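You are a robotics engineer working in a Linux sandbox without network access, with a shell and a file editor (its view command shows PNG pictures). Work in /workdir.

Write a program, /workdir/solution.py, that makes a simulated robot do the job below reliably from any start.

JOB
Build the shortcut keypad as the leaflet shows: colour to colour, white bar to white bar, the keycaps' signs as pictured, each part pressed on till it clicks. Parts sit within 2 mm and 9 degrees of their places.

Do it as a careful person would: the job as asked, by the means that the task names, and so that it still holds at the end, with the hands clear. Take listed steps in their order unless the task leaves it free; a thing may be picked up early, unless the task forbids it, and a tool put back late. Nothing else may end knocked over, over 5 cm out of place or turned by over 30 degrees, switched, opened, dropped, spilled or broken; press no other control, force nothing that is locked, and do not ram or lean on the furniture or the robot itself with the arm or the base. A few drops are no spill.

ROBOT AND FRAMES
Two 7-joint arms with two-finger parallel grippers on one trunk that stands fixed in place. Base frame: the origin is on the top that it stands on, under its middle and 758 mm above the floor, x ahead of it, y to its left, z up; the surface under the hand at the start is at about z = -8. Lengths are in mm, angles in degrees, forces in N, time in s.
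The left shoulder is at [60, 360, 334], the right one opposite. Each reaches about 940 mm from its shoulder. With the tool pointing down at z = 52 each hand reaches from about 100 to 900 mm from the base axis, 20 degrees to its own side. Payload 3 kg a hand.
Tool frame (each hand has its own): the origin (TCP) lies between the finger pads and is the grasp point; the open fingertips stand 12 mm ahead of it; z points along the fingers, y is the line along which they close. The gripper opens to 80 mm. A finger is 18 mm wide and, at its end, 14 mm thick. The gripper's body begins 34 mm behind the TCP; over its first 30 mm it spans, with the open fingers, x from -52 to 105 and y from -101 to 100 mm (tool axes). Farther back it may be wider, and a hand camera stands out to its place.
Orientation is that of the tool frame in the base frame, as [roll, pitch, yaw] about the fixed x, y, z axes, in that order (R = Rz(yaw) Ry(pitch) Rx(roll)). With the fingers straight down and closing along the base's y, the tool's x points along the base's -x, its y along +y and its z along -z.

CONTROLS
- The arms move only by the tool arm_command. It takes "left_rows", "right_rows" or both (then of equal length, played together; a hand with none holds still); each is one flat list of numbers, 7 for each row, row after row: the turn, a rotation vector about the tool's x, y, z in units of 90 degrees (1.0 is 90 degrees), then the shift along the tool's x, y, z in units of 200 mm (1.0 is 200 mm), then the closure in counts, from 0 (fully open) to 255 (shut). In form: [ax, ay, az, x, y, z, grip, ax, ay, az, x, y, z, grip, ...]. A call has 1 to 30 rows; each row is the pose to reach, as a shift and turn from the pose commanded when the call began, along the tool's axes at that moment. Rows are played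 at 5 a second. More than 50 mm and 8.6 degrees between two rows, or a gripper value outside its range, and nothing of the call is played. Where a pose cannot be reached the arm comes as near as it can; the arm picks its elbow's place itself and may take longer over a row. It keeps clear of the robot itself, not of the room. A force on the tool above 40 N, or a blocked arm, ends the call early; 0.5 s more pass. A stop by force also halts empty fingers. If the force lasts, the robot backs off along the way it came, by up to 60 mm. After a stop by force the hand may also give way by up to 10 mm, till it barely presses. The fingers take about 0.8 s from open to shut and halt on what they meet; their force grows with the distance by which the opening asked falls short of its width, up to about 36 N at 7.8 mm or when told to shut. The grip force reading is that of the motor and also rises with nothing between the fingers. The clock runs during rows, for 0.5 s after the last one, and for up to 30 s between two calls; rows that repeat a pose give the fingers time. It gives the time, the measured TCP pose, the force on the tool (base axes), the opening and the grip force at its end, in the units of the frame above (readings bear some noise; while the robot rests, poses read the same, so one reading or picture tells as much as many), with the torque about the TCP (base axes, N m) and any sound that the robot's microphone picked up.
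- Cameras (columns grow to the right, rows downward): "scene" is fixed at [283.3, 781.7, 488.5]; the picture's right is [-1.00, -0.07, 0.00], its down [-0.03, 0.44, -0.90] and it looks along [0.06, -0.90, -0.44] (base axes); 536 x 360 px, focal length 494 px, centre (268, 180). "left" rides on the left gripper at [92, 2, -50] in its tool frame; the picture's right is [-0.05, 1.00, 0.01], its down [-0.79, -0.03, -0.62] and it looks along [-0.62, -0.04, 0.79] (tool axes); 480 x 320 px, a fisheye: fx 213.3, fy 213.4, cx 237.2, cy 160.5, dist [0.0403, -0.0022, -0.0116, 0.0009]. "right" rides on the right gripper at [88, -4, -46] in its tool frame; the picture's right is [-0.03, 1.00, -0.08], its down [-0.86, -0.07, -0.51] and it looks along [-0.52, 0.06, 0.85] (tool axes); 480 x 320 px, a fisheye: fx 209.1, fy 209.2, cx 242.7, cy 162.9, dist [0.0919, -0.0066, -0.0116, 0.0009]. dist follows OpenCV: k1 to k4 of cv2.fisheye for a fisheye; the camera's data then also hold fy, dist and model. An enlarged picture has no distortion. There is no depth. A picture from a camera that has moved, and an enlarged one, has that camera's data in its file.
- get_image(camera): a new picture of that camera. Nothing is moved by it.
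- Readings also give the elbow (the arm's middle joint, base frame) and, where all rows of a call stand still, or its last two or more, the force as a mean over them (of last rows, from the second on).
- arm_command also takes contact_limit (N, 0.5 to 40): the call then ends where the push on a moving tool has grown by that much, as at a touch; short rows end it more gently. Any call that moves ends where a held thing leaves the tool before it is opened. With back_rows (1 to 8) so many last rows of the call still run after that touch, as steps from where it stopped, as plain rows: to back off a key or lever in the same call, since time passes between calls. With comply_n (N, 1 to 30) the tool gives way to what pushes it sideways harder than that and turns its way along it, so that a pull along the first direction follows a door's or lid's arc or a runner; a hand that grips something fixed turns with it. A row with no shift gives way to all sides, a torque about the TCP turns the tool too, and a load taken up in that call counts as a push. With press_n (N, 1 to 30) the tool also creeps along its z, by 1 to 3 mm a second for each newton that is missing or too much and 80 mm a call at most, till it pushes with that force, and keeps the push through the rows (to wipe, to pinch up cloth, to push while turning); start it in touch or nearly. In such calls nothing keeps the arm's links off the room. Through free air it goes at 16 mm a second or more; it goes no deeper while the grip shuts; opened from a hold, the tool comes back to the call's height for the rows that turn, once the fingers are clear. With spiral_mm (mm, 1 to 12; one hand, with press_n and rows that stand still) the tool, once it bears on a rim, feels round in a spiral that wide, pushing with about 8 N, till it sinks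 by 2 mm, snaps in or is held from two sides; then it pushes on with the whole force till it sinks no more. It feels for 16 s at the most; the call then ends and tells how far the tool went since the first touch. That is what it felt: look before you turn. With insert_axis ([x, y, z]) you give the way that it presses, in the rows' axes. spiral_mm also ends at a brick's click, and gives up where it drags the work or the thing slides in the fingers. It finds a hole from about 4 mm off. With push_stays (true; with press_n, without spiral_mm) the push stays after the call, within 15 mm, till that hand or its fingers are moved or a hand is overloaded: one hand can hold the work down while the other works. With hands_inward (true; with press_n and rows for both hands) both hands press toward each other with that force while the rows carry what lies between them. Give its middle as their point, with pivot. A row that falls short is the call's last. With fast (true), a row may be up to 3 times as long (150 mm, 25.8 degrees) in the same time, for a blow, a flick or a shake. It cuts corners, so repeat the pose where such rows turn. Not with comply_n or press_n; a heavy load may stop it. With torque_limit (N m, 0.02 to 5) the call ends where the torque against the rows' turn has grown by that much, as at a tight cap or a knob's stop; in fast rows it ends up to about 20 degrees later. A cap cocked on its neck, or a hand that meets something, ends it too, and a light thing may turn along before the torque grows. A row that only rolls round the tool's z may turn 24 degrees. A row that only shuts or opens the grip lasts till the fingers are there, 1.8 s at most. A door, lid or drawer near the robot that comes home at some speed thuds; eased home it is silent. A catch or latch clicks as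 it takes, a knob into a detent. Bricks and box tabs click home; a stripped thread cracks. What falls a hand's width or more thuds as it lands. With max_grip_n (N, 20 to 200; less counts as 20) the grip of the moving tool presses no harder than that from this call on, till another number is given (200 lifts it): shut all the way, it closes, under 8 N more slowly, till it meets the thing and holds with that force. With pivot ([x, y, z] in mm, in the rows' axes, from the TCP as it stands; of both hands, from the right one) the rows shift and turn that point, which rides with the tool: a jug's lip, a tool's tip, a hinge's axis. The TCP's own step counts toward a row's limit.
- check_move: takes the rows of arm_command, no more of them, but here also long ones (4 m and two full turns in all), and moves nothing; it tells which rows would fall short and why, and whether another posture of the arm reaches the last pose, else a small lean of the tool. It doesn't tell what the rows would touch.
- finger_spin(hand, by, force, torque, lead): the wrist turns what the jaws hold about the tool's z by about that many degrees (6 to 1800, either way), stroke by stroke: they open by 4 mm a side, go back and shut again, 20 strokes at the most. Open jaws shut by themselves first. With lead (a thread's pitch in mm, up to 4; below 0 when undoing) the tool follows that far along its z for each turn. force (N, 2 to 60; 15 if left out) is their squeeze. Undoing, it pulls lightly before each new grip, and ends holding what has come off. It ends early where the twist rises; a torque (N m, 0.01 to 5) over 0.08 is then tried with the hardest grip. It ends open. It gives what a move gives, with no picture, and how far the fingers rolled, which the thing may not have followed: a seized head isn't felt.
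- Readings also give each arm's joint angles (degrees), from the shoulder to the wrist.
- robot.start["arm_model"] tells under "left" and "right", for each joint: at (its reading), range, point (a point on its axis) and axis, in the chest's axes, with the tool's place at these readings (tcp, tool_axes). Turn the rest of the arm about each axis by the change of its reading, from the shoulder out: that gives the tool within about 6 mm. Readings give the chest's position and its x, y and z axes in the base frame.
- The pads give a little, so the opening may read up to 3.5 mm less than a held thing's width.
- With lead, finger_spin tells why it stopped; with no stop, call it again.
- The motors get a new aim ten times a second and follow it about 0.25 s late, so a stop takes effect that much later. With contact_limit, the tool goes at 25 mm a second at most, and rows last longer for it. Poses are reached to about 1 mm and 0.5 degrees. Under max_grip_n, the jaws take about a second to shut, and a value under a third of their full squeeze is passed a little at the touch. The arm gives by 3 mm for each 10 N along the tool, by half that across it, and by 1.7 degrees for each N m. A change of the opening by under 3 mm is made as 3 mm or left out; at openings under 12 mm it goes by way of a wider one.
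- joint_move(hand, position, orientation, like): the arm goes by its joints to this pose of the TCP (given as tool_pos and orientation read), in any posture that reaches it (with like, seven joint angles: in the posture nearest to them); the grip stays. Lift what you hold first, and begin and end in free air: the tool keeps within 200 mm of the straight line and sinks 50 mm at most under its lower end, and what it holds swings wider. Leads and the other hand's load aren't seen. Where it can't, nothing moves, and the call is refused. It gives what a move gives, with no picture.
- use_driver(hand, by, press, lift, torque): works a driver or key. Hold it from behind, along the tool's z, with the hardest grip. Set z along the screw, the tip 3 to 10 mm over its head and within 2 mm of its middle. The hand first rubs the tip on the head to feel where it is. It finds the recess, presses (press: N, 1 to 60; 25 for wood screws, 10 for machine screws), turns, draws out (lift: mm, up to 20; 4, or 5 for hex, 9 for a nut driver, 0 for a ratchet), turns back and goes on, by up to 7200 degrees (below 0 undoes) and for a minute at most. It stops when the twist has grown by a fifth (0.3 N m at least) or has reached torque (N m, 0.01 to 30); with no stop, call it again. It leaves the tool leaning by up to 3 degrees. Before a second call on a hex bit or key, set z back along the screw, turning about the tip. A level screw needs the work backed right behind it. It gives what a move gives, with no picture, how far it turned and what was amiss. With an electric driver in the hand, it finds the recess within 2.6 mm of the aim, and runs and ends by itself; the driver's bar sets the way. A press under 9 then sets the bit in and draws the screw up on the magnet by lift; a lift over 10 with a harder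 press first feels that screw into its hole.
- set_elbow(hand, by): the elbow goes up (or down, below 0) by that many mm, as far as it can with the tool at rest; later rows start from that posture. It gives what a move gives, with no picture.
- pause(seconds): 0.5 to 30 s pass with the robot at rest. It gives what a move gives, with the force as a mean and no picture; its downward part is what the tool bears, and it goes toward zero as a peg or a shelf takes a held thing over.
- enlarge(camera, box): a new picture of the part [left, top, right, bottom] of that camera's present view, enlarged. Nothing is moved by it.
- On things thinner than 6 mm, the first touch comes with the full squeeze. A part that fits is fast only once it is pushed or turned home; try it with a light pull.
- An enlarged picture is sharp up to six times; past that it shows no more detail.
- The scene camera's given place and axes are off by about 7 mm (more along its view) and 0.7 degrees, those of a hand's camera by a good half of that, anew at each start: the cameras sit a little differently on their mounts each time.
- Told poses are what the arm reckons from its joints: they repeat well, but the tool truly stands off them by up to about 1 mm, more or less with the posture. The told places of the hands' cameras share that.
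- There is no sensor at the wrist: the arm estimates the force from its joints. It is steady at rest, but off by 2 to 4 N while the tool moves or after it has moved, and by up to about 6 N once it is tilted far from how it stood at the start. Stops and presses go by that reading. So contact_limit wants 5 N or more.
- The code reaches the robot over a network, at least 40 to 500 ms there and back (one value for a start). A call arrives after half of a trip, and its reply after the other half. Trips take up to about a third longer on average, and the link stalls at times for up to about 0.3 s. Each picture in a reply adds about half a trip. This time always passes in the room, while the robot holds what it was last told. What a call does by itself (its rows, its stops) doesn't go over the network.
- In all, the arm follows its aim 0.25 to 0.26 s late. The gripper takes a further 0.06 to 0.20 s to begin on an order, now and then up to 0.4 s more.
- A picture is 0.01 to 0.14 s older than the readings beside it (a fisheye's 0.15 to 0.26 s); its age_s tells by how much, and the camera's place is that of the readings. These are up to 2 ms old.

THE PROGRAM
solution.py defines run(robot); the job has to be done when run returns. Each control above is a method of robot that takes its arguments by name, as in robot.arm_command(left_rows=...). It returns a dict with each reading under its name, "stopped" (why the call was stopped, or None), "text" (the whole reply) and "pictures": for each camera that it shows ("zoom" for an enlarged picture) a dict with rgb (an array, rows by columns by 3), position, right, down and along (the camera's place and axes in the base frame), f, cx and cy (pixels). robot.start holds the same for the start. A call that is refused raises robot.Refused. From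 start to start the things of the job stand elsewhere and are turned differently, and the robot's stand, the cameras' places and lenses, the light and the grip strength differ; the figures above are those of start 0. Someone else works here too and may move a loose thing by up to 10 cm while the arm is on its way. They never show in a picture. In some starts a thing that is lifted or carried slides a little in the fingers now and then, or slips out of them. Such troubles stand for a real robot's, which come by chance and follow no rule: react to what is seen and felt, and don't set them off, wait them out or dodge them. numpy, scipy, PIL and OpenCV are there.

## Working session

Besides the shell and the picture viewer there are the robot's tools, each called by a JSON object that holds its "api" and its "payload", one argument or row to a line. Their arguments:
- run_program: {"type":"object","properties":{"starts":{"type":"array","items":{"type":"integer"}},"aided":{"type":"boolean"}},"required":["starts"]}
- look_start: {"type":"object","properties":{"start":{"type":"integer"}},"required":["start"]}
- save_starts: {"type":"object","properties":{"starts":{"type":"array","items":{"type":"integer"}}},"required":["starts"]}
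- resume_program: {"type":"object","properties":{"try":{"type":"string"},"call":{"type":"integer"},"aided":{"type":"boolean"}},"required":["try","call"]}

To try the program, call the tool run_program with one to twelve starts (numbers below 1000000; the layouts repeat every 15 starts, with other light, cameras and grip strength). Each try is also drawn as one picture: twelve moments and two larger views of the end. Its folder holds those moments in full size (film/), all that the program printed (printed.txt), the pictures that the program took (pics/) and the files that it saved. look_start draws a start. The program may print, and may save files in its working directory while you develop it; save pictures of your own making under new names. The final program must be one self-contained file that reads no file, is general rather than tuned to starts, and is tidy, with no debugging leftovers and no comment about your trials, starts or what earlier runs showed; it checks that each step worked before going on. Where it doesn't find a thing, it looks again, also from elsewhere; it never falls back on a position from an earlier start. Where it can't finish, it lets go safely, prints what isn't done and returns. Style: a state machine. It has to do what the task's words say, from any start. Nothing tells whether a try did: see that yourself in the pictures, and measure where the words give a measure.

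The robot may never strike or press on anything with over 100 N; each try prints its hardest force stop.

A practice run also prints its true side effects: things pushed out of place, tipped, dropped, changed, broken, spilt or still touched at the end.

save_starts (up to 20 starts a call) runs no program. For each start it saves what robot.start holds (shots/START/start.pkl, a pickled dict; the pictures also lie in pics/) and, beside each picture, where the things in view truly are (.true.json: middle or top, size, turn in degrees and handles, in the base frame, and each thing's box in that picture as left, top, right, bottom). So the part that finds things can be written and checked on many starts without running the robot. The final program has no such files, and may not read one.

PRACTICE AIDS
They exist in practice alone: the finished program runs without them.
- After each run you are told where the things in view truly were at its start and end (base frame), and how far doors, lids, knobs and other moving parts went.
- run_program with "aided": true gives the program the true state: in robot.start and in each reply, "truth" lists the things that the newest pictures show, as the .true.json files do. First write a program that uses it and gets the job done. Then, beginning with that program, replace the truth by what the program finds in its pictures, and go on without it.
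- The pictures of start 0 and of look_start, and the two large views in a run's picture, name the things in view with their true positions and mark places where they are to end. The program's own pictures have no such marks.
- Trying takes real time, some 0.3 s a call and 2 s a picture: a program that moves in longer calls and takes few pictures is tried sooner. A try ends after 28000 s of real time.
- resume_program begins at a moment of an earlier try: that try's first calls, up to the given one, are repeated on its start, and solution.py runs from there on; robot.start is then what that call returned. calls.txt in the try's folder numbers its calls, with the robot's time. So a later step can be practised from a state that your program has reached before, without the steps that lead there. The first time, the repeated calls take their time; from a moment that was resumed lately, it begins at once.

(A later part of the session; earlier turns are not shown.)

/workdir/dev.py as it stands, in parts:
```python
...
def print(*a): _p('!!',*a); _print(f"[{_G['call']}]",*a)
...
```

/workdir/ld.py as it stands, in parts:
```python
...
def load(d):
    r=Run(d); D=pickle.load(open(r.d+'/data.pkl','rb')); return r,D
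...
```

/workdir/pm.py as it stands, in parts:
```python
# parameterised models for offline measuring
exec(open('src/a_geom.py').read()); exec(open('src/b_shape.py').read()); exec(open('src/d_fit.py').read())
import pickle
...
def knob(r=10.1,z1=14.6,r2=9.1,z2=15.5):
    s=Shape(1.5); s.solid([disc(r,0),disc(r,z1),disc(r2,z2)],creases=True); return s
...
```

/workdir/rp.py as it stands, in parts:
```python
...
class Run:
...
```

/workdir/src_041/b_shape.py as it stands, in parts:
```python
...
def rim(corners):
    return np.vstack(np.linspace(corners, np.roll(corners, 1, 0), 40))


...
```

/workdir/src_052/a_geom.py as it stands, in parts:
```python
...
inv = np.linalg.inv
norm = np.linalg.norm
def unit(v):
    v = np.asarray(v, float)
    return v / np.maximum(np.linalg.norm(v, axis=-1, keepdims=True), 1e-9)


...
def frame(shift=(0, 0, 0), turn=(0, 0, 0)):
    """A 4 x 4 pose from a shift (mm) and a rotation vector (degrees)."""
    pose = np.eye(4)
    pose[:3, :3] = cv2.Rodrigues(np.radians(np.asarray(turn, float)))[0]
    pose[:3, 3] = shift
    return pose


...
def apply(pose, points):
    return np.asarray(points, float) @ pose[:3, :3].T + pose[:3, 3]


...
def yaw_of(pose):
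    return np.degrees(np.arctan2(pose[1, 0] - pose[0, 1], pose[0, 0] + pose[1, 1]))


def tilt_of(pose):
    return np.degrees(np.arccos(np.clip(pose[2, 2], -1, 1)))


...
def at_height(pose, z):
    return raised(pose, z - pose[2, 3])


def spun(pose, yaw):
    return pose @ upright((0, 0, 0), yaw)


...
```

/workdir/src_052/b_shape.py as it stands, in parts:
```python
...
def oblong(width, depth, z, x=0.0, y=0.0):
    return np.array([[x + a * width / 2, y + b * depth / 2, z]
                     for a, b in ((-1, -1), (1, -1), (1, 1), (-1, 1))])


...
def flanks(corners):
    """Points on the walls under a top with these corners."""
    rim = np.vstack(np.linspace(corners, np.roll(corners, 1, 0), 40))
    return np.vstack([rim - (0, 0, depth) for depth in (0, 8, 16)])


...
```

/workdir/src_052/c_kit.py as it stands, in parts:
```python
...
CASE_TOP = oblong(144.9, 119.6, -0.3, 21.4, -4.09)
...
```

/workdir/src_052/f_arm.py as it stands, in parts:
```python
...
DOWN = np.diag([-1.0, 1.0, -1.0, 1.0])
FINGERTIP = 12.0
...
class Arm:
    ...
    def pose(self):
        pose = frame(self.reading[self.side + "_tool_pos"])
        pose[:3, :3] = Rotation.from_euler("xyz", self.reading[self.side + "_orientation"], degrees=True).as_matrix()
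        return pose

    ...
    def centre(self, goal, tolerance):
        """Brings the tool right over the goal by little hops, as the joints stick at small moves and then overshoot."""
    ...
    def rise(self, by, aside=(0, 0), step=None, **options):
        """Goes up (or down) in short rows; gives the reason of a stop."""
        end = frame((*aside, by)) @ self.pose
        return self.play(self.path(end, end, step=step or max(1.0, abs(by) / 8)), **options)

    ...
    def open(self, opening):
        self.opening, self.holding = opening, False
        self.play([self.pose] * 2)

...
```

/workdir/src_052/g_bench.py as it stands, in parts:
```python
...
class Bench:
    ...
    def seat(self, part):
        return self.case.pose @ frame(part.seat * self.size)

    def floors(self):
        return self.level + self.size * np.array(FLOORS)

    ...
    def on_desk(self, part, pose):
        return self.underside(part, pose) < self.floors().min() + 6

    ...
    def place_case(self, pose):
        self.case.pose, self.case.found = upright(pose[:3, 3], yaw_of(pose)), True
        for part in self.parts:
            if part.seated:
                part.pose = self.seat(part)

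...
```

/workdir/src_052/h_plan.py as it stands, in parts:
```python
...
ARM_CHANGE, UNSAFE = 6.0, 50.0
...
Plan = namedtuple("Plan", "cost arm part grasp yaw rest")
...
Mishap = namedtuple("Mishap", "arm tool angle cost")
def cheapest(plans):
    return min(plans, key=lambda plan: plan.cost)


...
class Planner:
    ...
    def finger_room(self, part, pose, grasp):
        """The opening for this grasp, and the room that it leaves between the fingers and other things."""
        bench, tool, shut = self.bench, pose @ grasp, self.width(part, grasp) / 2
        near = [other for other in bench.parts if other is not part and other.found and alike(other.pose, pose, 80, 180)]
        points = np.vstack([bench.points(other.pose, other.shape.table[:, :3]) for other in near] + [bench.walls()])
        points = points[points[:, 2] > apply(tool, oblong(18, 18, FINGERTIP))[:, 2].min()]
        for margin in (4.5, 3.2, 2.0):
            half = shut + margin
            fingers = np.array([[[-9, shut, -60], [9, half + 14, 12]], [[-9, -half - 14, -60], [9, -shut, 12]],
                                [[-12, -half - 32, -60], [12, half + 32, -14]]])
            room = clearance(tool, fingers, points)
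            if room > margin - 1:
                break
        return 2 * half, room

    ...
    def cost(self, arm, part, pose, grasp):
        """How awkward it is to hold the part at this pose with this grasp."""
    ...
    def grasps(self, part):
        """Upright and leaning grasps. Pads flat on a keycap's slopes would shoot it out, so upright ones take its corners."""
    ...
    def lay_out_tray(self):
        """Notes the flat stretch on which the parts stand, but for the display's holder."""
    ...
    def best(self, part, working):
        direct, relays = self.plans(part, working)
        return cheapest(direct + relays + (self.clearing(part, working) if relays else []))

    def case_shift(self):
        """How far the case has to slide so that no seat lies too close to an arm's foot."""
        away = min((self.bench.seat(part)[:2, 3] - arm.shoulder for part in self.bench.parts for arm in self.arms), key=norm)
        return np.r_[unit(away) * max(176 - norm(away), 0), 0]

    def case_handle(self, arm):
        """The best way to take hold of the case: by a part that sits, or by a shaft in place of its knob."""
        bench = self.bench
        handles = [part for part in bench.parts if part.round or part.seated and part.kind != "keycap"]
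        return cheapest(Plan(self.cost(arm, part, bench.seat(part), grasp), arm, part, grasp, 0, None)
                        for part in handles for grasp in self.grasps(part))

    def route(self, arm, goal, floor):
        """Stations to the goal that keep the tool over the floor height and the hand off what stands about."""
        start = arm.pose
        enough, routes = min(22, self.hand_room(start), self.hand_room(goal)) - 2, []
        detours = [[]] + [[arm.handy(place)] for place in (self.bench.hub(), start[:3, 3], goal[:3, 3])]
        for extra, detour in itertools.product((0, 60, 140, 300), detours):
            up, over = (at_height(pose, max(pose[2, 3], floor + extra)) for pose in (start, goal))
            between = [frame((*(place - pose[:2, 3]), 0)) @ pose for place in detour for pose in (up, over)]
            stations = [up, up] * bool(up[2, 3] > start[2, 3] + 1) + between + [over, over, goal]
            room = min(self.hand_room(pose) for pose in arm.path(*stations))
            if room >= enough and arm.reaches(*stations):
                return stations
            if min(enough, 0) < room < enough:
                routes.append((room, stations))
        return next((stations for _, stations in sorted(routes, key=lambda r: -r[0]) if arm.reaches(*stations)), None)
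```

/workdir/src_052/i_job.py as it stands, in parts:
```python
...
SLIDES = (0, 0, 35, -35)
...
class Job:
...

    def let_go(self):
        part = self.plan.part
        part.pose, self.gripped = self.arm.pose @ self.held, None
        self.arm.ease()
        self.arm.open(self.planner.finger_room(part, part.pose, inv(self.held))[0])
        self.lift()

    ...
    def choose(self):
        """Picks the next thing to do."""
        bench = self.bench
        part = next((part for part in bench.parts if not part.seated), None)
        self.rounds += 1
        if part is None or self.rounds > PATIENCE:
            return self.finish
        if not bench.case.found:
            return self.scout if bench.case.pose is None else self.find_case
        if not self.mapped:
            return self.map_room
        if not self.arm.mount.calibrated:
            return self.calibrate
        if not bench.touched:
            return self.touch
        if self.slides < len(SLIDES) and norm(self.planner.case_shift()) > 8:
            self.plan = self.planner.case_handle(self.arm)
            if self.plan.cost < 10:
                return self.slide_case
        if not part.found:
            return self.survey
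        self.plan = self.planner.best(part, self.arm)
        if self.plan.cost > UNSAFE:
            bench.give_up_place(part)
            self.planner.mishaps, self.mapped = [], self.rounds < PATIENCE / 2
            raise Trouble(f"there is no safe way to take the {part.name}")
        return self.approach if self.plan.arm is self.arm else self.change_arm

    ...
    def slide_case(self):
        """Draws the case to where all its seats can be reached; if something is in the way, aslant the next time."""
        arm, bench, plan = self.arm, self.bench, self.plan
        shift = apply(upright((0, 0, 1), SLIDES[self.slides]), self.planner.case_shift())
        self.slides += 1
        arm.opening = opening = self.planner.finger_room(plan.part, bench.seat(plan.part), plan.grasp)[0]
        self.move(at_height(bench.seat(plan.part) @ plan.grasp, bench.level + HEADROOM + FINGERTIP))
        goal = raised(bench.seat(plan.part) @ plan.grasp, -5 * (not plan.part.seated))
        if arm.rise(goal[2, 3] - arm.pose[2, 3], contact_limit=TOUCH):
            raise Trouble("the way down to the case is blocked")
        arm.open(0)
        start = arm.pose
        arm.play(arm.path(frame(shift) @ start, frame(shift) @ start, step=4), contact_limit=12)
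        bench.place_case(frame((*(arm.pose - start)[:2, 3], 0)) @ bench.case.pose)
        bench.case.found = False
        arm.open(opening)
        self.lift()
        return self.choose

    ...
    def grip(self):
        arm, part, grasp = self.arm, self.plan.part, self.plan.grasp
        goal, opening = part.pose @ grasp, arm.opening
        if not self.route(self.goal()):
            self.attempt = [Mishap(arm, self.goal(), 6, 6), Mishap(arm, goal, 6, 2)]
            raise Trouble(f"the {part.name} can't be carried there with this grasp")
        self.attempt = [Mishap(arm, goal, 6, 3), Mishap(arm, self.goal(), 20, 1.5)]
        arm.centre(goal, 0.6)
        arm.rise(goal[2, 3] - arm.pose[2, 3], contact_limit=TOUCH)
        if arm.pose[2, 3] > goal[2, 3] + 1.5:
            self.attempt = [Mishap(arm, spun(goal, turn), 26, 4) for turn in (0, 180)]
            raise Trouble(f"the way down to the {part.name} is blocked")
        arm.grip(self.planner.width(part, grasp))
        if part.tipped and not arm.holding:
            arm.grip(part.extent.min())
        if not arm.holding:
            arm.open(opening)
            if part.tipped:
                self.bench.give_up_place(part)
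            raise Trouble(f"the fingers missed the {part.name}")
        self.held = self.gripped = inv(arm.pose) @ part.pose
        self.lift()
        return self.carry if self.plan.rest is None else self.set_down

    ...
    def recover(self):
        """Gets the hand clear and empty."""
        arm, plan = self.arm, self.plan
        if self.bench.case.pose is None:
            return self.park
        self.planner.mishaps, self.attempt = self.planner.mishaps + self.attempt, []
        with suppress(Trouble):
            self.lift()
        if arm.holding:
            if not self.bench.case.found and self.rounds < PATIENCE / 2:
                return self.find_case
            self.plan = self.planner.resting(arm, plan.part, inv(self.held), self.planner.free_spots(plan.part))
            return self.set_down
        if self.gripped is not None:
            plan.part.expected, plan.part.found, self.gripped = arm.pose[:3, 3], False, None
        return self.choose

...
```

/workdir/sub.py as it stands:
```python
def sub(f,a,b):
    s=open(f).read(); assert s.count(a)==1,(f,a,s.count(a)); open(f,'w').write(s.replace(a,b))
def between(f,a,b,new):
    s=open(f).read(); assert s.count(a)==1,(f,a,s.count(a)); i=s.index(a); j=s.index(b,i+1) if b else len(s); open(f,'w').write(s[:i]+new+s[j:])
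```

```bash
cd /workdir && cat ld.py; cat dev.py; cat t63.py; cat br.sh lg.sh sm.sh; cat x6.py x7.py
```

```text
exec(open('rp.py').read())
def pname(n): return n.replace('key switch','switch').replace('volume ','')
def load(d):
    r=Run(d); D=pickle.load(open(r.d+'/data.pkl','rb')); return r,D
def mkbench(D):
    b=Bench(); b.size=D['size']; b.level=D['level']; b.case.pose=D['case']; b.case.found=True; b.paints=D['paints']
    for p in b.parts: p.pose=np.eye(4)
    return b
def target(r,e):
    v=r.view(e['view']); c=[t for t in e['truth'] if t['name']==e['name']]
    return v,min(c,key=lambda t:norm(v.project(np.array(t['centre'],float))-v.size/2)) if c else None
RUNS=['039_start%d'%s for s in (16,17,20,22,23)]
def sheet(ims,cols,size,out='v/a.png'):
    ims=[cv2.resize(i,(size,size),interpolation=cv2.INTER_AREA) for i in ims]; ims+=[ims[0]*0]*(-len(ims)%cols)
    cv2.imwrite(out,np.vstack([np.hstack(ims[i:i+cols]) for i in range(0,len(ims),cols)]))


# ======== development tail
import time as _time, pickle as _pickle, sys as _sys
np.set_printoptions(precision=2,suppress=True,linewidth=200)
_G=dict(n=0,pic=0,call=0,log=[],state='',clock=0,t0=_time.time(),brief=[])
_LOG=open('log.txt','w')
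def _p(*a): _LOG.write(' '.join(str(x) for x in a)+'\n'); _LOG.flush()
_print=print
def print(*a): _p('!!',*a); _print(f"[{_G['call']}]",*a)
def _show(p): return f'{p[:3,3]}{turn_of(p).round(1)}'
def _overlay(view,shape,pose,blockers,tag):
    im=cv2.convertScaleAbs(view.rgb[...,::-1].copy(),alpha=min(2.5,100/view.rgb.mean()))
    o=Outline(view,shape,pose,blockers); o.snap(max(2,.4*o.px_per_mm))
    e=abs(((o.pixels-o.targets)*o.normals).sum(1))
    for u,f,k in zip(o.pixels,o.found,e): cv2.circle(im,(int(u[0]*16),int(u[1]*16)),20 if o.px_per_mm>4 else 10,(0,255,0) if f and k<max(.7,.17*o.px_per_mm) else (255,0,255),-1,cv2.LINE_AA,4)
    cv2.imwrite(f"o{view.id:03d}_{_G['state']}_{tag.replace(' ','_')}.jpg",im)
def _wrap(cls,name):
    def deco(f):
        old=getattr(cls,name)
        def new(self,*a,**k): return f(old,self,*a,**k)
        new.__name__=name; setattr(cls,name,new)
    return deco
@_wrap(View,'__init__')
def _(old,self,picture,*a):
    old(self,picture,*a); _G['pic']+=1; self.id=_G['pic']
    _G.setdefault('views',{})[self.id]=dict(pic={k:v for k,v in picture.items() if k!='rgb'},gap=self.gap,told=self.mount.told,true=self.mount.true)
def _rec(self,view,thing,guess,r,what):
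    _p(f'   {what} v{view.id} {thing.name} q={r[1]:.2f}',_show(r[0]),'d',_show(inv(guess)@r[0]),f'hue {self.flaws(view,thing,r[0]):.2f} tilt {tilt_of(r[0]):.0f} under {self.underside(thing,r[0])-self.level:.1f}' if thing in self.parts else '')
    _G['log'].append(dict(state=_G['state'],view=view.id,name=thing.name,pose=r[0],q=r[1],size=self.size,level=self.level,case=self.case.pose,guess=guess,index=self.parts.index(thing) if thing in self.parts else -1,parts=[(p.pose,p.found,p.seated) for p in self.parts]))
    if _G['state']!='survey': _overlay(view,thing.shape,self.seen(view,r[0]),self.blockers(view,thing),thing.name)
@_wrap(Bench,'find')
def _(old,self,view,thing,guesses,*a,**k):
    _G['in']=_G.get('in',0)+1
    try: r=old(self,view,thing,guesses,*a,**k)
    finally: _G['in']-=1
    if not _G['in']: _rec(self,view,thing,guesses[0],r,'find')
    return r
@_wrap(Bench,'settle')
def _(old,self,view,thing,guess,*a,**k):
    r=old(self,view,thing,guess,*a,**k)
    if not _G.get('in'): _rec(self,view,thing,guess,r,'settle')
    return r
@_wrap(Bench,'stand_off')
def _(old,self,*a):
    r=old(self,*a); _p('   STAND',a[1].name,r and round(r,2),_show(inv(self.seat(a[1]))@a[2])) if _G['state']!='approach' or r is not None else 0; return r
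@_wrap(Arm,'centre')
def _(old,self,goal,tol):
    n=_G['call']; e0=(self.pose-goal)[:2,3]; old(self,goal,tol); _p('   CENTRE',tol,goal[:3,3],'calls',_G['call']-n,'first',e0,'left',(self.pose-goal)[:2,3])
@_wrap(Bench,'correct_height')
def _(old,self,m,e): old(self,m,e); _p('   TOUCH',round(e,2),round(self.level,2))
@_wrap(Bench,'calibrate')
def _(old,self,mount,s):
    old(self,mount,s); _p('   CAL',len(s),_show(inv(mount.told)@mount.true),self.size,self.level)
for _n in('find_held','find_loose'):
    @_wrap(Bench,_n)
    def _(old,self,view,part,x,*a,_n=_n,**k):
        g=view.tool@x if _n=='find_held' else x; _G['in']=_G.get('in',0)+1
        try: r=old(self,view,part,x,*a,**k)
        finally: _G['in']-=1
        _rec(self,view,part,g,r,_n); return r
for _n in 'park choose scout map_room find_case calibrate survey prepare approach grip carry align press check push set_down recover finish touch examine insert change_arm slide_case release'.split():
    if hasattr(Job,_n):
        @_wrap(Job,_n)
        def _(old,self,_n=_n):
            _G['state']=_n; pl=self.plan
            if _n!='choose': _p(f"== {_n} call {_G['call']} t={_G['clock']:.0f} real={_time.time()-_G['t0']:.0f} {self.arm.side} {pl.part.name if pl else ''}")
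            if _n=='approach':
                t=pl.part.pose@pl.grasp
                _p(f'   PLAN cost {pl.cost:.1f} {pl.arm.side} yaw {pl.yaw} rest {None if pl.rest is None else _show(pl.rest)} grasp {wrap(yaw_of(pl.grasp@DOWN),90):.0f}/{np.degrees(np.arcsin(pl.grasp[2,0])):.0f} twist {pl.arm.twist(t):.0f} radius {pl.arm.radius(t[:3,3]):.0f} hand {self.planner.hand_room(t):.0f} fingers',np.array(self.planner.finger_room(pl.part,pl.part.pose,pl.grasp)))
            if _n in('push','set_down','find_case','survey','calibrate','examine'): _G['brief'].append(_n+(':'+pl.part.name if pl and _n in('push','set_down') else ''))
            r=old(self)
            if _n=='map_room': np.save('room.npy',self.bench.room)
            if _n=='survey':
                for p in self.bench.parts: _p('   PART',p.name,p.found,_show(p.pose))
            return r
class _Spy:
    def __init__(s,robot): s._r=robot; s.start=robot.start; s.Refused=robot.Refused
    def __getattr__(s,n):
        def f(**k):
            _G['call']+=1; r=getattr(s._r,n)(**k); _G['clock']=r.get('clock',_G['clock'])
            if n=='arm_command':
                side='left' if 'left_rows' in k else 'right'; o={a:b for a,b in k.items() if 'rows' not in a and a!='insert_axis'}
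                extra=[l[:110] for l in r['text'].split('\n') if not l.startswith(('left','right','chest','clock','stops so','head pan'))]
                _p(f"      #{_G['call']} {len(k[side+'_rows'])//7}r",o or '',r[side+'_tool_pos'],'F',r[side+'_wrist_force'],'gap',r[side+'_finger_gap'],extra or '',np.rint(r[side+'_joint angles']).astype(int) if len(k[side+'_rows'])>34 and _G['state'] in('approach','carry','set_down') else '')
            elif n in('set_elbow','joint_move'): _p(f"      #{_G['call']} {n}",np.rint(r[k['hand']+'_joint angles']).astype(int),r[k['hand']+'_elbow'],r['stopped'] or '')
            elif n=='check_move' and 'short' in r['text']: _p('      check:',r['text'][:200])
            return r
        return f
def run(robot):
    try: Job(_Spy(robot)).run()
    finally:
        _pickle.dump(dict(log=_G['log'],views=_G.get('views')),open('fits.pkl','wb')); _print(_G['brief'],'pics',_G['pic'],'real',round(_time.time()-_G['t0']))
exec(open('ld.py').read())
ims=[]
for n,ids in (('052_start156',(65,66,70)),('052_start160',tuple(int(x) for x in sys.argv[1:]))):
    r=Run(n)
    for i in ids:
        v=r.view(i); e=[e for e in r.log if e['view']>=i][0]; b,t=r.bench(e); b.board.pose=next(x for x in r.log if x['name']=='board')['pose']
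        im=cv2.convertScaleAbs(v.rgb[...,::-1].copy(),alpha=min(3,120/v.rgb.mean()))
        for th,top in((b.case,CASE_TOP),(b.board,BOARD_TOP)):
            cv2.polylines(im,[v.project(b.points(th.pose,top)).astype(np.int32)],True,(0,255,0),1)
        cv2.putText(im,f'{n} {i}',(3,18),0,.7,(0,255,255),2); ims.append(im)
sheet(ims,3,480)
#!/bin/bash
# brief view of a stretch of a log
./lg.sh $1 $2 $3 400 | grep -E "^==|^!!|PLAN|find_loose|TRUTH|stopped" | grep -vE "== (recover|grip)" | sed -E -e 's/ d \[[^]]*\]\[[^]]*\]//' -e 's/ t=[0-9]+ real=[0-9]+//' -e 's/find_loose //' -e 's/\]\[[^]]*\]/]/' -e "s/([0-9]{2})\.[0-9]+/\1/g" | sed -e ':a;N;$!ba;s/\n TRUTH/ T/g' | cut -c1-${4:-150}
#!/bin/bash
# lg.sh run from to [width] : log lines between call numbers (runs of check lines cut to two)
awk -v a=$2 -v b=$3 '{ if (match($0,/^ +#[0-9]+/)) {s=substr($0,RSTART,RLENGTH); sub(/ +#/,"",s); n=s+0} else if ($1=="==") n=$4+0; if ($1=="check:") k++; else {if (k>2 && n>=a && n<=b) print " ... " k " checks"; k=0}; if (n>=a && n<=b && k<=2) print }' runs/$1*/log.txt | sed -e 's/  */ /g' -e 's/check: .*(row /check (row /' -e 's/ (1 is at the shoulder)//' -e 's/ F \[[^]]*, \([^],]*\)\]/ Fz \1/' | cut -c1-${4:-170}
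#!/bin/bash
# one-line-ish summary per run folder
for d in "$@"; do echo "--- $d"; grep -hE "CAL|TOUCH" $d/log.txt | sed -e 's/  */ /g' | cut -c1-70 | tr '\n' ' '; echo
echo -n " cost:"; grep PLAN $d/log.txt | awk '{printf " %s",$3}'; echo
echo -n " stand:"; grep STAND $d/log.txt | sed -e 's/\[.*//' | awk '{printf " %s",$NF}'; echo " | spirals $(grep -c spiral_mm $d/log.txt) snaps $(grep -c 'heard: snap' $d/log.txt) short $(grep -c 'check:' $d/log.txt)"
grep -hE "passed its limit|left the tool|thud" $d/log.txt | sed -e 's/  */ /g' | cut -c1-190 | head -5
done
PATIENCE=22
_D=dict(done=set(),rng=None)
@_wrap(Job,'carry')
def _(old,self):
    b,arm,part=self.bench,self.arm,self.plan.part; i=b.parts.index(part)
    if _D['rng'] is None: _D['rng']=np.random.default_rng(int(abs(b.case.pose[0,3])*100))
    rng=_D['rng']
    if i in _D['done'] or rng.random()>(.3 if i<7 else .45): _D['done'].add(i); return old(self)
    _D['done'].add(i)
    place=arm.pose[:3,3]+rng.uniform(0.1,1)*(self.goal()-arm.pose)[:3,3]
    goal=tool_pose((*place[:2],b.level+62),yaw_of(arm.pose@DOWN),rng.uniform(25,62))
    if not self.route(goal): return old(self)
    self.move(goal); arm.open(arm.gap+12); arm.play([arm.pose]*3); arm.go(tool_pose(goal[:3,3],yaw_of(goal@DOWN)),slack=20)
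    _G['brief'].append('DROP '+part.name)
    raise Trouble('dropped '+part.name)
@_wrap(Job,'finish')
def _(old,self):
    part=next((p for p in self.bench.parts if not p.seated),None)
    if part is None or self.arm.holding: return old(self)
    print('GAVE UP',part.name); self.rounds=self.surveys=0; self.planner.mishaps=[]
    for p in self.bench.parts:
        if p is part or part.kind=='switch' and p.colour==part.colour: p.seated=True; p.found=False
    return self.choose
_old_getattr=_Spy.__getattr__
def _ga(s,n):
    f=_old_getattr(s,n)
    def g(**k):
        r=f(**k)
        if r.get('truth'): _D['truth']=r['truth']
        return r
    return g
_Spy.__getattr__=_ga
_rec0=_rec
def _rec(self,view,thing,guess,r,what):
    _rec0(self,view,thing,guess,r,what)
    c=[t for t in _D.get('truth',[]) if t['name'].replace('key switch','switch').replace('volume ','')==thing.name]
    if c:
        m=self.points(r[0],thing.middle); t=min(c,key=lambda t:norm(m-t['centre'])); _p('      TRUTH tilt',t['tilt'],'err',(m-t['centre']).round(1))
PATIENCE=22
_D=dict(done=set(),rng=None)
@_wrap(Job,'carry')
def _(old,self):
    b,arm,part=self.bench,self.arm,self.plan.part; i=b.parts.index(part)
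    if _D['rng'] is None: _D['rng']=np.random.default_rng(int(abs(b.case.pose[0,3])*100))
    rng=_D['rng']
    if i in _D['done'] or rng.random()>(1.1 if i==0 else .3 if i<7 else .25): _D['done'].add(i); return old(self)
    _D['done'].add(i)
    place=arm.pose[:3,3]+rng.uniform(0.1,1)*(self.goal()-arm.pose)[:3,3]
    goal=tool_pose((*place[:2],b.level+62),yaw_of(arm.pose@DOWN),rng.uniform(25,62))
    if not self.route(goal): return old(self)
    self.move(goal); arm.open(arm.gap+12); arm.play([arm.pose]*3); arm.go(tool_pose(goal[:3,3],yaw_of(goal@DOWN)),slack=20)
    _G['brief'].append('DROP '+part.name)
    raise Trouble('dropped '+part.name)
@_wrap(Job,'finish')
def _(old,self):
    part=next((p for p in self.bench.parts if not p.seated),None)
    if part is None or self.arm.holding: return old(self)
    print('GAVE UP',part.name); self.rounds=self.surveys=0; self.planner.mishaps=[]
    for p in self.bench.parts:
        if p is part or part.kind=='switch' and p.colour==part.colour: p.seated=True; p.found=False
    return self.choose
_old_getattr=_Spy.__getattr__
def _ga(s,n):
    f=_old_getattr(s,n)
    def g(**k):
        r=f(**k)
        if r.get('truth'): _D['truth']=r['truth']
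        return r
    return g
_Spy.__getattr__=_ga
_rec0=_rec
def _rec(self,view,thing,guess,r,what):
    _rec0(self,view,thing,guess,r,what)
    c=[t for t in _D.get('truth',[]) if t['name'].replace('key switch','switch').replace('volume ','')==thing.name]
    if c:
        m=self.points(r[0],thing.middle); t=min(c,key=lambda t:norm(m-t['centre'])); _p('      TRUTH tilt',t['tilt'],'err',(m-t['centre']).round(1))
```

```bash
cd /workdir && grep -n -i "setback\|Not fitted" runs/052_start156/printed.txt runs/052_start160/printed.txt | head -60
```

```text
runs/052_start156/printed.txt:1:[251] Setback in carry: stopped in row 16 (left hand): the held thing left the tool; the commanded pose is now the measured one
runs/052_start156/printed.txt:2:[270] Setback in grip: the way down to the purple switch is blocked
runs/052_start156/printed.txt:3:[281] Setback in grip: the way down to the purple switch is blocked
runs/052_start156/printed.txt:4:[328] Setback in grip: the way down to the purple switch is blocked
runs/052_start156/printed.txt:5:[338] Setback in grip: the way down to the purple switch is blocked
runs/052_start156/printed.txt:6:[349] Setback in grip: the way down to the purple switch is blocked
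runs/052_start156/printed.txt:7:[359] Setback in grip: the way down to the purple switch is blocked
runs/052_start156/printed.txt:8:[363] Not fitted: purple switch, orange switch, blue switch, yellow keycap, green keycap, red keycap, purple keycap, orange keycap, blue keycap, knob, knob
runs/052_start160/printed.txt:1:[341] Setback in carry: stopped in row 22 (left hand): the held thing left the tool; the commanded pose is now the measured one
runs/052_start160/printed.txt:2:[348] Setback in choose: there is no safe way to take the blue switch
runs/052_start160/printed.txt:3:[354] Setback in choose: there is no safe way to take the blue switch
runs/052_start160/printed.txt:4:[375] Setback in grip: the way down to the blue switch is blocked
runs/052_start160/printed.txt:5:[376] Setback in choose: there is no safe way to take the blue switch
runs/052_start160/printed.txt:6:[411] Not fitted: blue switch, yellow keycap, green keycap, red keycap, purple keycap, orange keycap, blue keycap, knob, knob
```

```bash
cd /workdir && ./br.sh 052_start156 245 365; echo; ./br.sh 052_start160 335 415; python t63.py 92 96 101
```

```text
== carry call 249 left purple switch
 #251 24r [244, 65, 58] Fz 0.1 gap 11 ['stopped in row 16 (left hand): the held thing left the tool; the commanded pose is now the measured one'] [ 59
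!! Setback in carry: stopped in row 16 (left hand): the held thing left the tool; the commanded pose is now the measured one
== survey call 252 left purple switch
 v66 purple switch q=0.59 [243 31 1.55] hue 0.00 tilt 90 under -19
 v67 purple switch q=0.44 [259 141 25] hue 0.00 tilt 136 under -0.3
 v67 purple switch q=0.40 [263 144 23] hue 0.03 tilt 0 under 9.8
 v67 purple switch q=0.19 [285 148 25] hue 0.28 tilt 136 under -0.3
 v68 purple switch q=0.04 [317 151 25] hue 0.38 tilt 136 under -0.3
== approach call 259 left purple switch
 PLAN cost 7.5 left yaw None rest [ 226 -139 20] grasp 0/78 twist -109 radius 388 hand 70 fingers [18 1.16]
 v69 purple switch q=0.70 [243 31 1.51] hue 0.00 tilt 90 under -19
 v70 purple switch q=0.76 [242 31 1.51] hue 0.00 tilt 90 under -19
 #270 10r {'contact_limit': 8} [253, 24, 23] Fz 0.4 gap 18 ['stopped in row 8 (left hand): the force on the tool changed by as much as was asked; the 
!! Setback in grip: the way down to the purple switch is blocked
== approach call 271 left purple switch
 PLAN cost 11 left yaw None rest [ 226 -139 20. ] grasp -0/78 twist -110 radius 387 hand 70 fingers [18 1.14]
 v71 purple switch q=0.88 [243 30 1.49] hue 0.00 tilt 90 under -19
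 v72 purple switch q=0.80 [242 31 1.52] hue 0.00 tilt 90 under -19
 #281 10r {'contact_limit': 8} [253, 23, 23] Fz -1.6 gap 18 ['stopped in row 8 (left hand): the force on the tool changed by as much as was asked; the
!! Setback in grip: the way down to the purple switch is blocked
== change_arm call 282 left purple switch
== calibrate call 293 right purple switch
== approach call 319 right purple switch
 PLAN cost 7.5 right yaw None rest [ 226 -139 19] grasp -0/78 twist 37 radius 430 hand 70 fingers [18 1.13]
 v79 purple switch q=0.90 [243 31 1.56] hue 0.00 tilt 90 under -19
 v80 purple switch q=0.84 [243 31 1.55] hue 0.00 tilt 90 under -19
 #328 10r {'contact_limit': 8} [253, 24, 23] Fz 1.4 gap 18 ['stopped in row 8 (right hand): the force on the tool changed by as much as was asked; the
!! Setback in grip: the way down to the purple switch is blocked
== approach call 329 right purple switch
 PLAN cost 11 right yaw None rest [ 226 -139 19] grasp -0/78 twist 37 radius 430 hand 70 fingers [18 1.28]
 v81 purple switch q=0.88 [243 31 1.56] hue 0.00 tilt 90 under -19
 v82 purple switch q=0.85 [242 31 1.57] hue 0.00 tilt 90 under -19
 #338 10r {'contact_limit': 8} [253, 24, 23] Fz 0.1 gap 18 ['stopped in row 8 (right hand): the force on the tool changed by as much as was asked; the
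!! Setback in grip: the way down to the purple switch is blocked
== approach call 339 right purple switch
 PLAN cost 15 right yaw None rest [ 226 -139 19] grasp -0/78 twist 37 radius 430 hand 70 fingers [18 1.19]
 v83 purple switch q=0.90 [243 31 1.56] hue 0.00 tilt 90 under -19
 v84 purple switch q=0.83 [243 31 1.56] hue 0.00 tilt 90 under -19
 #349 10r {'contact_limit': 8} [253, 25, 23] Fz 1.0 gap 18 ['stopped in row 8 (right hand): the force on the tool changed by as much as was asked; the
!! Setback in grip: the way down to the purple switch is blocked
== approach call 350 right purple switch
 PLAN cost 19 right yaw None rest [ 226 -139 19] grasp -0/78 twist 37 radius 430 hand 70 fingers [18 1.25]
 v85 purple switch q=0.89 [243 30 1.56] hue 0.00 tilt 90 under -19
 v86 purple switch q=0.83 [243 31 1.58] hue 0.00 tilt 90 under -19
 #359 10r {'contact_limit': 8} [254, 24, 23] Fz 2.6 gap 18 ['stopped in row 8 (right hand): the force on the tool changed by as much as was asked; the
!! Setback in grip: the way down to the purple switch is blocked
== finish call 359 right purple switch
!! Not fitted: purple switch, orange switch, blue switch, yellow keycap, green keycap, red keycap, purple keycap, orange keycap, blue keycap, knob, kn

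== carry call 339 left blue switch
 #341 28r [196, 41, 58] Fz 1.2 gap 12 ['stopped in row 22 (left hand): the held thing left the tool; the commanded pose is now the measured one'] [ 26
!! Setback in carry: stopped in row 22 (left hand): the held thing left the tool; the commanded pose is now the measured one
== survey call 342 left blue switch
 v90 blue switch q=0.75 [196 30 1.81] hue 0.00 tilt 0 under -12
!! Setback in choose: there is no safe way to take the blue switch
== survey call 349 left blue switch
 v92 blue switch q=0.80 [197 30 -5.99] hue 0.00 tilt 0 under -20
!! Setback in choose: there is no safe way to take the blue switch
== survey call 355 left blue switch
 v94 blue switch q=0.76 [197 30 -5.99] hue 0.00 tilt 0 under -20
 v94 blue switch q=0.50 [193 72 25] hue 0.00 tilt 136 under -0.3
 v95 blue switch q=0.11 [39 25 0.31] hue 0.25 tilt 77 under -20
 v96 blue switch q=0.09 [ 56 -56 0.3 ] hue 0.10 tilt 77 under -20
 v97 blue switch q=0.42 [505 51. -5.99] hue 0.00 tilt 0 under -20
 v98 blue switch q=0.14 [19 18 -5.99] hue 0.13 tilt 0 under -20
 v99 blue switch q=0.00 [ 204 -143 17] hue 1.93 tilt 0 under 3.6
 v100 blue switch q=0.00 [388 124 17] hue 1.38 tilt 0 under 3.6
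== approach call 366 left blue switch
 PLAN cost 48 left yaw None rest [293 -7.63 17] grasp -0/0 twist 64 radius 357 hand 99 fingers [19 -2.36]
 v101 blue switch q=0.92 [197 30 -5.98] hue 0.00 tilt 0 under -20
 v102 blue switch q=0.91 [198 30 -5.99] hue 0.00 tilt 0 under -20
 #375 10r {'contact_limit': 8} [199, 29, 29] Fz 2.2 gap 19 ['stopped in row 7 (left hand): the force on the tool passed its limit at 40 N (the reading
!! Setback in grip: the way down to the blue switch is blocked
!! Setback in choose: there is no safe way to take the blue switch
== map_room call 377 left blue switch
== survey call 393 left blue switch
 v108 blue switch q=0.58 [191 69 30] hue 0.00 tilt 78 under 10
 v108 blue switch q=0.80 [197 30 -5.99] hue 0.00 tilt 0 under -20
 v109 blue switch q=0.11 [ 59 -33 0.63] hue 0.15 tilt 74 under -20
 v110 blue switch q=0.40 [506 55 -5.99] hue 0.00 tilt 0 under -20
 v111 blue switch q=0.19 [-30 -46 -5.99] hue 0.06 tilt 0 under -20
 v112 blue switch q=0.36 [481 -79 -5.99] hue 0.00 tilt 0 under -20
 v113 blue switch q=0.17 [-47 38 1.61] hue 0.24 tilt 90 under -20
 v110 blue switch q=0.12 [468 0.08 6.17] hue 0.13 tilt 136 under -20
== approach call 403 left blue switch
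 PLAN cost 4.6 left yaw None rest [ 199 -130 19] grasp -0/66 twist 18 radius 307 hand 99 fingers [24 58]
 v114 blue switch q=0.50 [196 77 24] hue 0.00 tilt 0 under 10
== finish call 407 left blue switch
!! Not fitted: blue switch, yellow keycap, green keycap, red keycap, purple keycap, orange keycap, blue keycap, knob, knob
```

View /workdir/v/a.png

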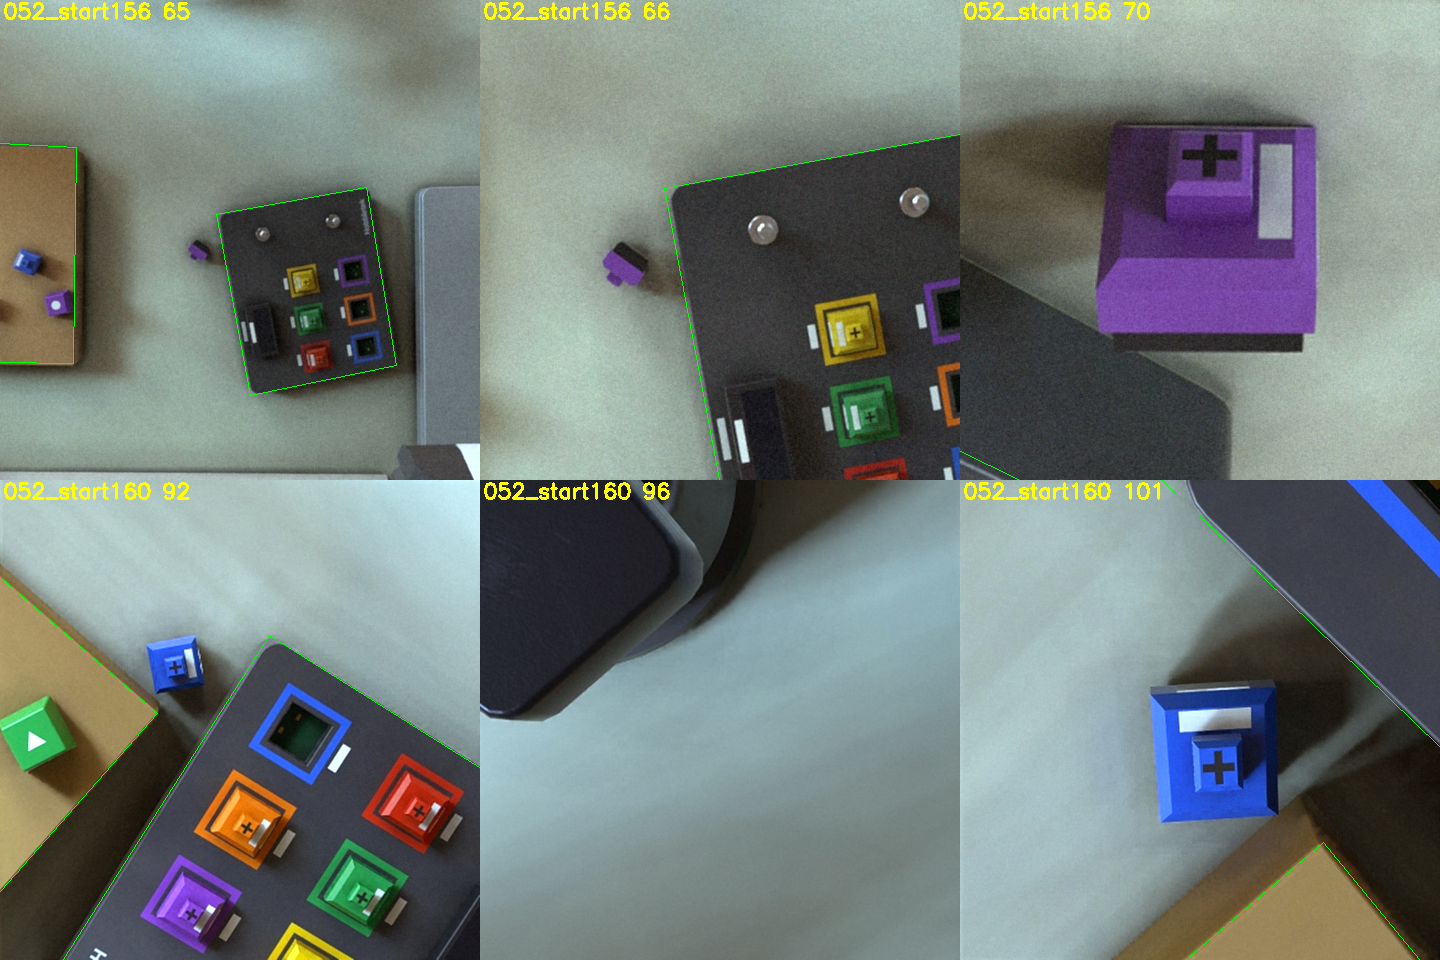

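```bash
cd /workdir && cat > e.py <<'EOF'
from sub import *
sub('src/b_shape.py','''np.roll(corners, 1, 0), 40))
    return np.vstack([rim - (0, 0, depth) for depth in (0, 8, 16)])''','''np.roll(corners, 1, 0), 200))
    return np.vstack([rim] + [rim[::5] - (0, 0, depth) for depth in (4, 8, 12, 16)])''')
sub('src/h_plan.py','''        points = points[points[:, 2] > apply(tool, oblong(18, 18, FINGERTIP))[:, 2].min()]
''','''        points = points[points[:, 2] > apply(tool, oblong(18, 18, FINGERTIP))[:, 2].min()]
        points = points[norm(points - tool[:3, 3], axis=1) < 90]
''')
between('src/h_plan.py','    def case_shift(self):','    def case_handle','''    def case_shift(self, part):
        """How far the case has to slide: off the part, if that has fallen beside it; else off the nearer arm's foot."""
        bench, case = self.bench, self.bench.case.pose
        if bench.on_desk(part, part.pose):
            wall = np.clip(apply(inv(case), bench.centre(part)) / bench.size, CASE_TOP.min(0), CASE_TOP.max(0))
            away, enough = (bench.points(case, wall) - bench.centre(part))[:2], 38
        else:
            away, enough = min((bench.seat(any_part)[:2, 3] - arm.shoulder for any_part in bench.parts for arm in self.arms), key=norm), 176
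        return np.r_[unit(away) * max(enough - norm(away), 0), 0]

''')
sub('src/f_arm.py','step=step or max(1.0, abs(by) / 8))','step=step or np.clip(abs(by) / 8, 1, 2.5))')
sub('src/i_job.py','''[Mishap(arm, spun(goal, turn), 26, 4) for turn in (0, 180)]''','''[Mishap(either, spun(goal, turn), 26, 8) for either in self.arms for turn in (0, 180)]''')
EOF
python e.py && ./mk.sh x1.py && cat > t64.py <<'EOF'
exec(open('ld.py').read())
import types,time
r=Run(sys.argv[1]); s=int(sys.argv[1].split('start')[1])%15
e=next(e for e in r.log if e['state']=='approach' and e['view']>=int(sys.argv[2])); b,t=r.bench(e); b.board.pose=next(x for x in r.log if x['name']=='board')['pose']; b.board.pose=at_height(b.board.pose,b.floors()[0]); b.room=np.load(r.d+'/room.npy')
st=pickle.load(open(f'shots/{s}/start.pkl','rb')); arms=[Arm(types.SimpleNamespace(start=st),x) for x in('left','right')]; P=Planner(b,arms)
e0=next(e for e in r.log if e['state']=='approach'); b0,_=r.bench(e0); P0=Planner(b0,arms); P0.lay_out_tray(); P.tray=P0.tray
t.pose=e['pose']
def show():
    t0=time.time(); pl=P.best(t,arms[0]); tool=pl.part.pose@pl.grasp
    print(f'{pl.part.name} cost {pl.cost:.1f} pick {P.cost(pl.arm,pl.part,pl.part.pose,pl.grasp):.1f}',pl.arm.side,'heading',round(yaw_of(tool@DOWN)),'tilt',round(tilt_of(tool@DOWN)),'fingers',np.array(P.finger_room(pl.part,pl.part.pose,pl.grasp)),'rest tilt',None if pl.rest is None else round(tilt_of(pl.rest)),'t',round(time.time()-t0,1))
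show(); sh=P.case_shift(t); print('shift',sh, 'handle',P.case_handle(arms[0]).cost,P.case_handle(arms[0]).part.name)
c=b.case.pose
for k in (.33,.66,1): b.place_case(frame(sh*k)@c); show()
EOF
python t64.py 052_start156 70; python t64.py 052_start160 101
```

```text
2090 solution.py
purple switch cost 9.7 pick 4.9 left heading 145 tilt 12 fingers [18.74  0.62] rest tilt 29 t 2.4
shift [-3.79 18.26  0.  ] handle 6.365354633455761e-13 knob
purple switch cost 5.7 pick 0.9 left heading 145 tilt 12 fingers [23.74  3.7 ] rest tilt 29 t 3.4
purple switch cost 5.7 pick 0.9 left heading 145 tilt 12 fingers [23.74  9.7 ] rest tilt 29 t 4.6
purple switch cost 5.7 pick 0.9 left heading 145 tilt 12 fingers [23.74 12.92] rest tilt 29 t 4.5
blue switch cost 50.9 pick 47.9 left heading -49 tilt 0 fingers [19.03 -2.45] rest tilt 0 t 1.9
shift [ 0.4  19.27  0.  ] handle 1.3992807152976752e-14 knob
blue switch cost 19.8 pick 9.8 left heading -49 tilt 0 fingers [19.03 -0.21] rest tilt 0 t 1.9
blue switch cost 10.4 pick 0.4 left heading -49 tilt 0 fingers [19.03  1.92] rest tilt 0 t 2.4
blue switch cost 10.4 pick 0.4 left heading -49 tilt 0 fingers [19.03  1.92] rest tilt 0 t 2.5
```

```bash
cd /workdir && cat > e.py <<'EOF'
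from sub import *
between('src/h_plan.py','    def case_shift(self, part):','    def route(','''    def off_feet(self):
        """How far the case has to slide so that no seat lies too close to an arm's foot."""
        away = min((self.bench.seat(part)[:2, 3] - arm.shoulder for part in self.bench.parts for arm in self.arms), key=norm)
        return unit(away) * max(176 - norm(away), 0)

    def off_part(self, plan):
        """How far the case has to slide from a part that has fallen beside it, if that leaves no good grasp."""
        bench, middle = self.bench, self.bench.centre(plan.part)
        wall = np.clip(apply(inv(bench.case.pose), middle) / bench.size, CASE_TOP.min(0), CASE_TOP.max(0))
        away = (bench.points(bench.case.pose, wall) - middle)[:2]
        return unit(away) * max(38 - norm(away), 0) * (self.cost(plan.arm, plan.part, plan.part.pose, plan.grasp) > 3)

    def sliding(self, arm, shift):
        """The best way to slide the case: by a part that sits, or by a shaft in place of its knob."""
        handles = [(part, self.bench.seat(part)) for part in self.bench.parts if part.round or part.seated and part.kind != "keycap"]
        return cheapest(Plan(self.cost(arm, part, seat, grasp), arm, part, grasp, None, frame((*shift, 0)) @ seat)
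                        for part, seat in handles for grasp in self.grasps(part))

''')
between('src/i_job.py','        if self.slides < len(SLIDES) and norm(self.planner.case_shift()) > 8:','        if self.plan.cost > UNSAFE:','''        fallen = bench.on_desk(part, part.pose)
        if not fallen and self.plan_slide(self.planner.off_feet()):
            return self.slide_case
        if not part.found:
            return self.survey
        self.plan = self.planner.best(part, self.arm)
        if fallen and self.plan_slide(self.planner.off_part(self.plan)):
            return self.slide_case
''')
sub('src/i_job.py','''    def let_go(self):''','''    def plan_slide(self, shift):
        """Plans to slide the case by this much, if that is worth while and can be done; tells whether so."""
        if self.slides < len(SLIDES) and norm(shift) > 8:
            plan = self.planner.sliding(self.arm, shift)
            if plan.cost < 10:
                self.plan = plan
                return True
        return False

    def let_go(self):''')
sub('src/i_job.py','''        """Draws the case to where all its seats can be reached; if something is in the way, aslant the next time."""''','''        """Draws the case a little way over the desk; if something is in the way, aslant the next time."""''')
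sub('src/i_job.py','''SLIDES[self.slides]), self.planner.case_shift())''','''SLIDES[self.slides]), (plan.rest - bench.seat(plan.part))[:3, 3])''')
sub('src/i_job.py','''            plan.part.expected, plan.part.found, self.gripped = arm.pose[:3, 3], False, None
''','''            plan.part.expected, plan.part.found = arm.pose[:3, 3], False
            self.gripped, self.slides = None, 0
''')
EOF
python e.py && ./mk.sh x1.py && grep -n "case_shift\|case_handle" solution.py; sed -n '/def choose/,/def scout/p' src/i_job.py
```

```text
2102 solution.py
    def choose(self):
        """Picks the next thing to do."""
        bench = self.bench
        part = next((part for part in bench.parts if not part.seated), None)
        self.rounds += 1
        if part is None or self.rounds > PATIENCE:
            return self.finish
        if not bench.case.found:
            return self.scout if bench.case.pose is None else self.find_case
        if not self.mapped:
            return self.map_room
        if not self.arm.mount.calibrated:
            return self.calibrate
        if not bench.touched:
            return self.touch
        fallen = bench.on_desk(part, part.pose)
        if not fallen and self.plan_slide(self.planner.off_feet()):
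            return self.slide_case
        if not part.found:
            return self.survey
        self.plan = self.planner.best(part, self.arm)
        if fallen and self.plan_slide(self.planner.off_part(self.plan)):
            return self.slide_case
        if self.plan.cost > UNSAFE:
            bench.give_up_place(part)
            self.planner.mishaps, self.mapped = [], self.rounds < PATIENCE / 2
            raise Trouble(f"there is no safe way to take the {part.name}")
        return self.approach if self.plan.arm is self.arm else self.change_arm

    def scout(self):
```

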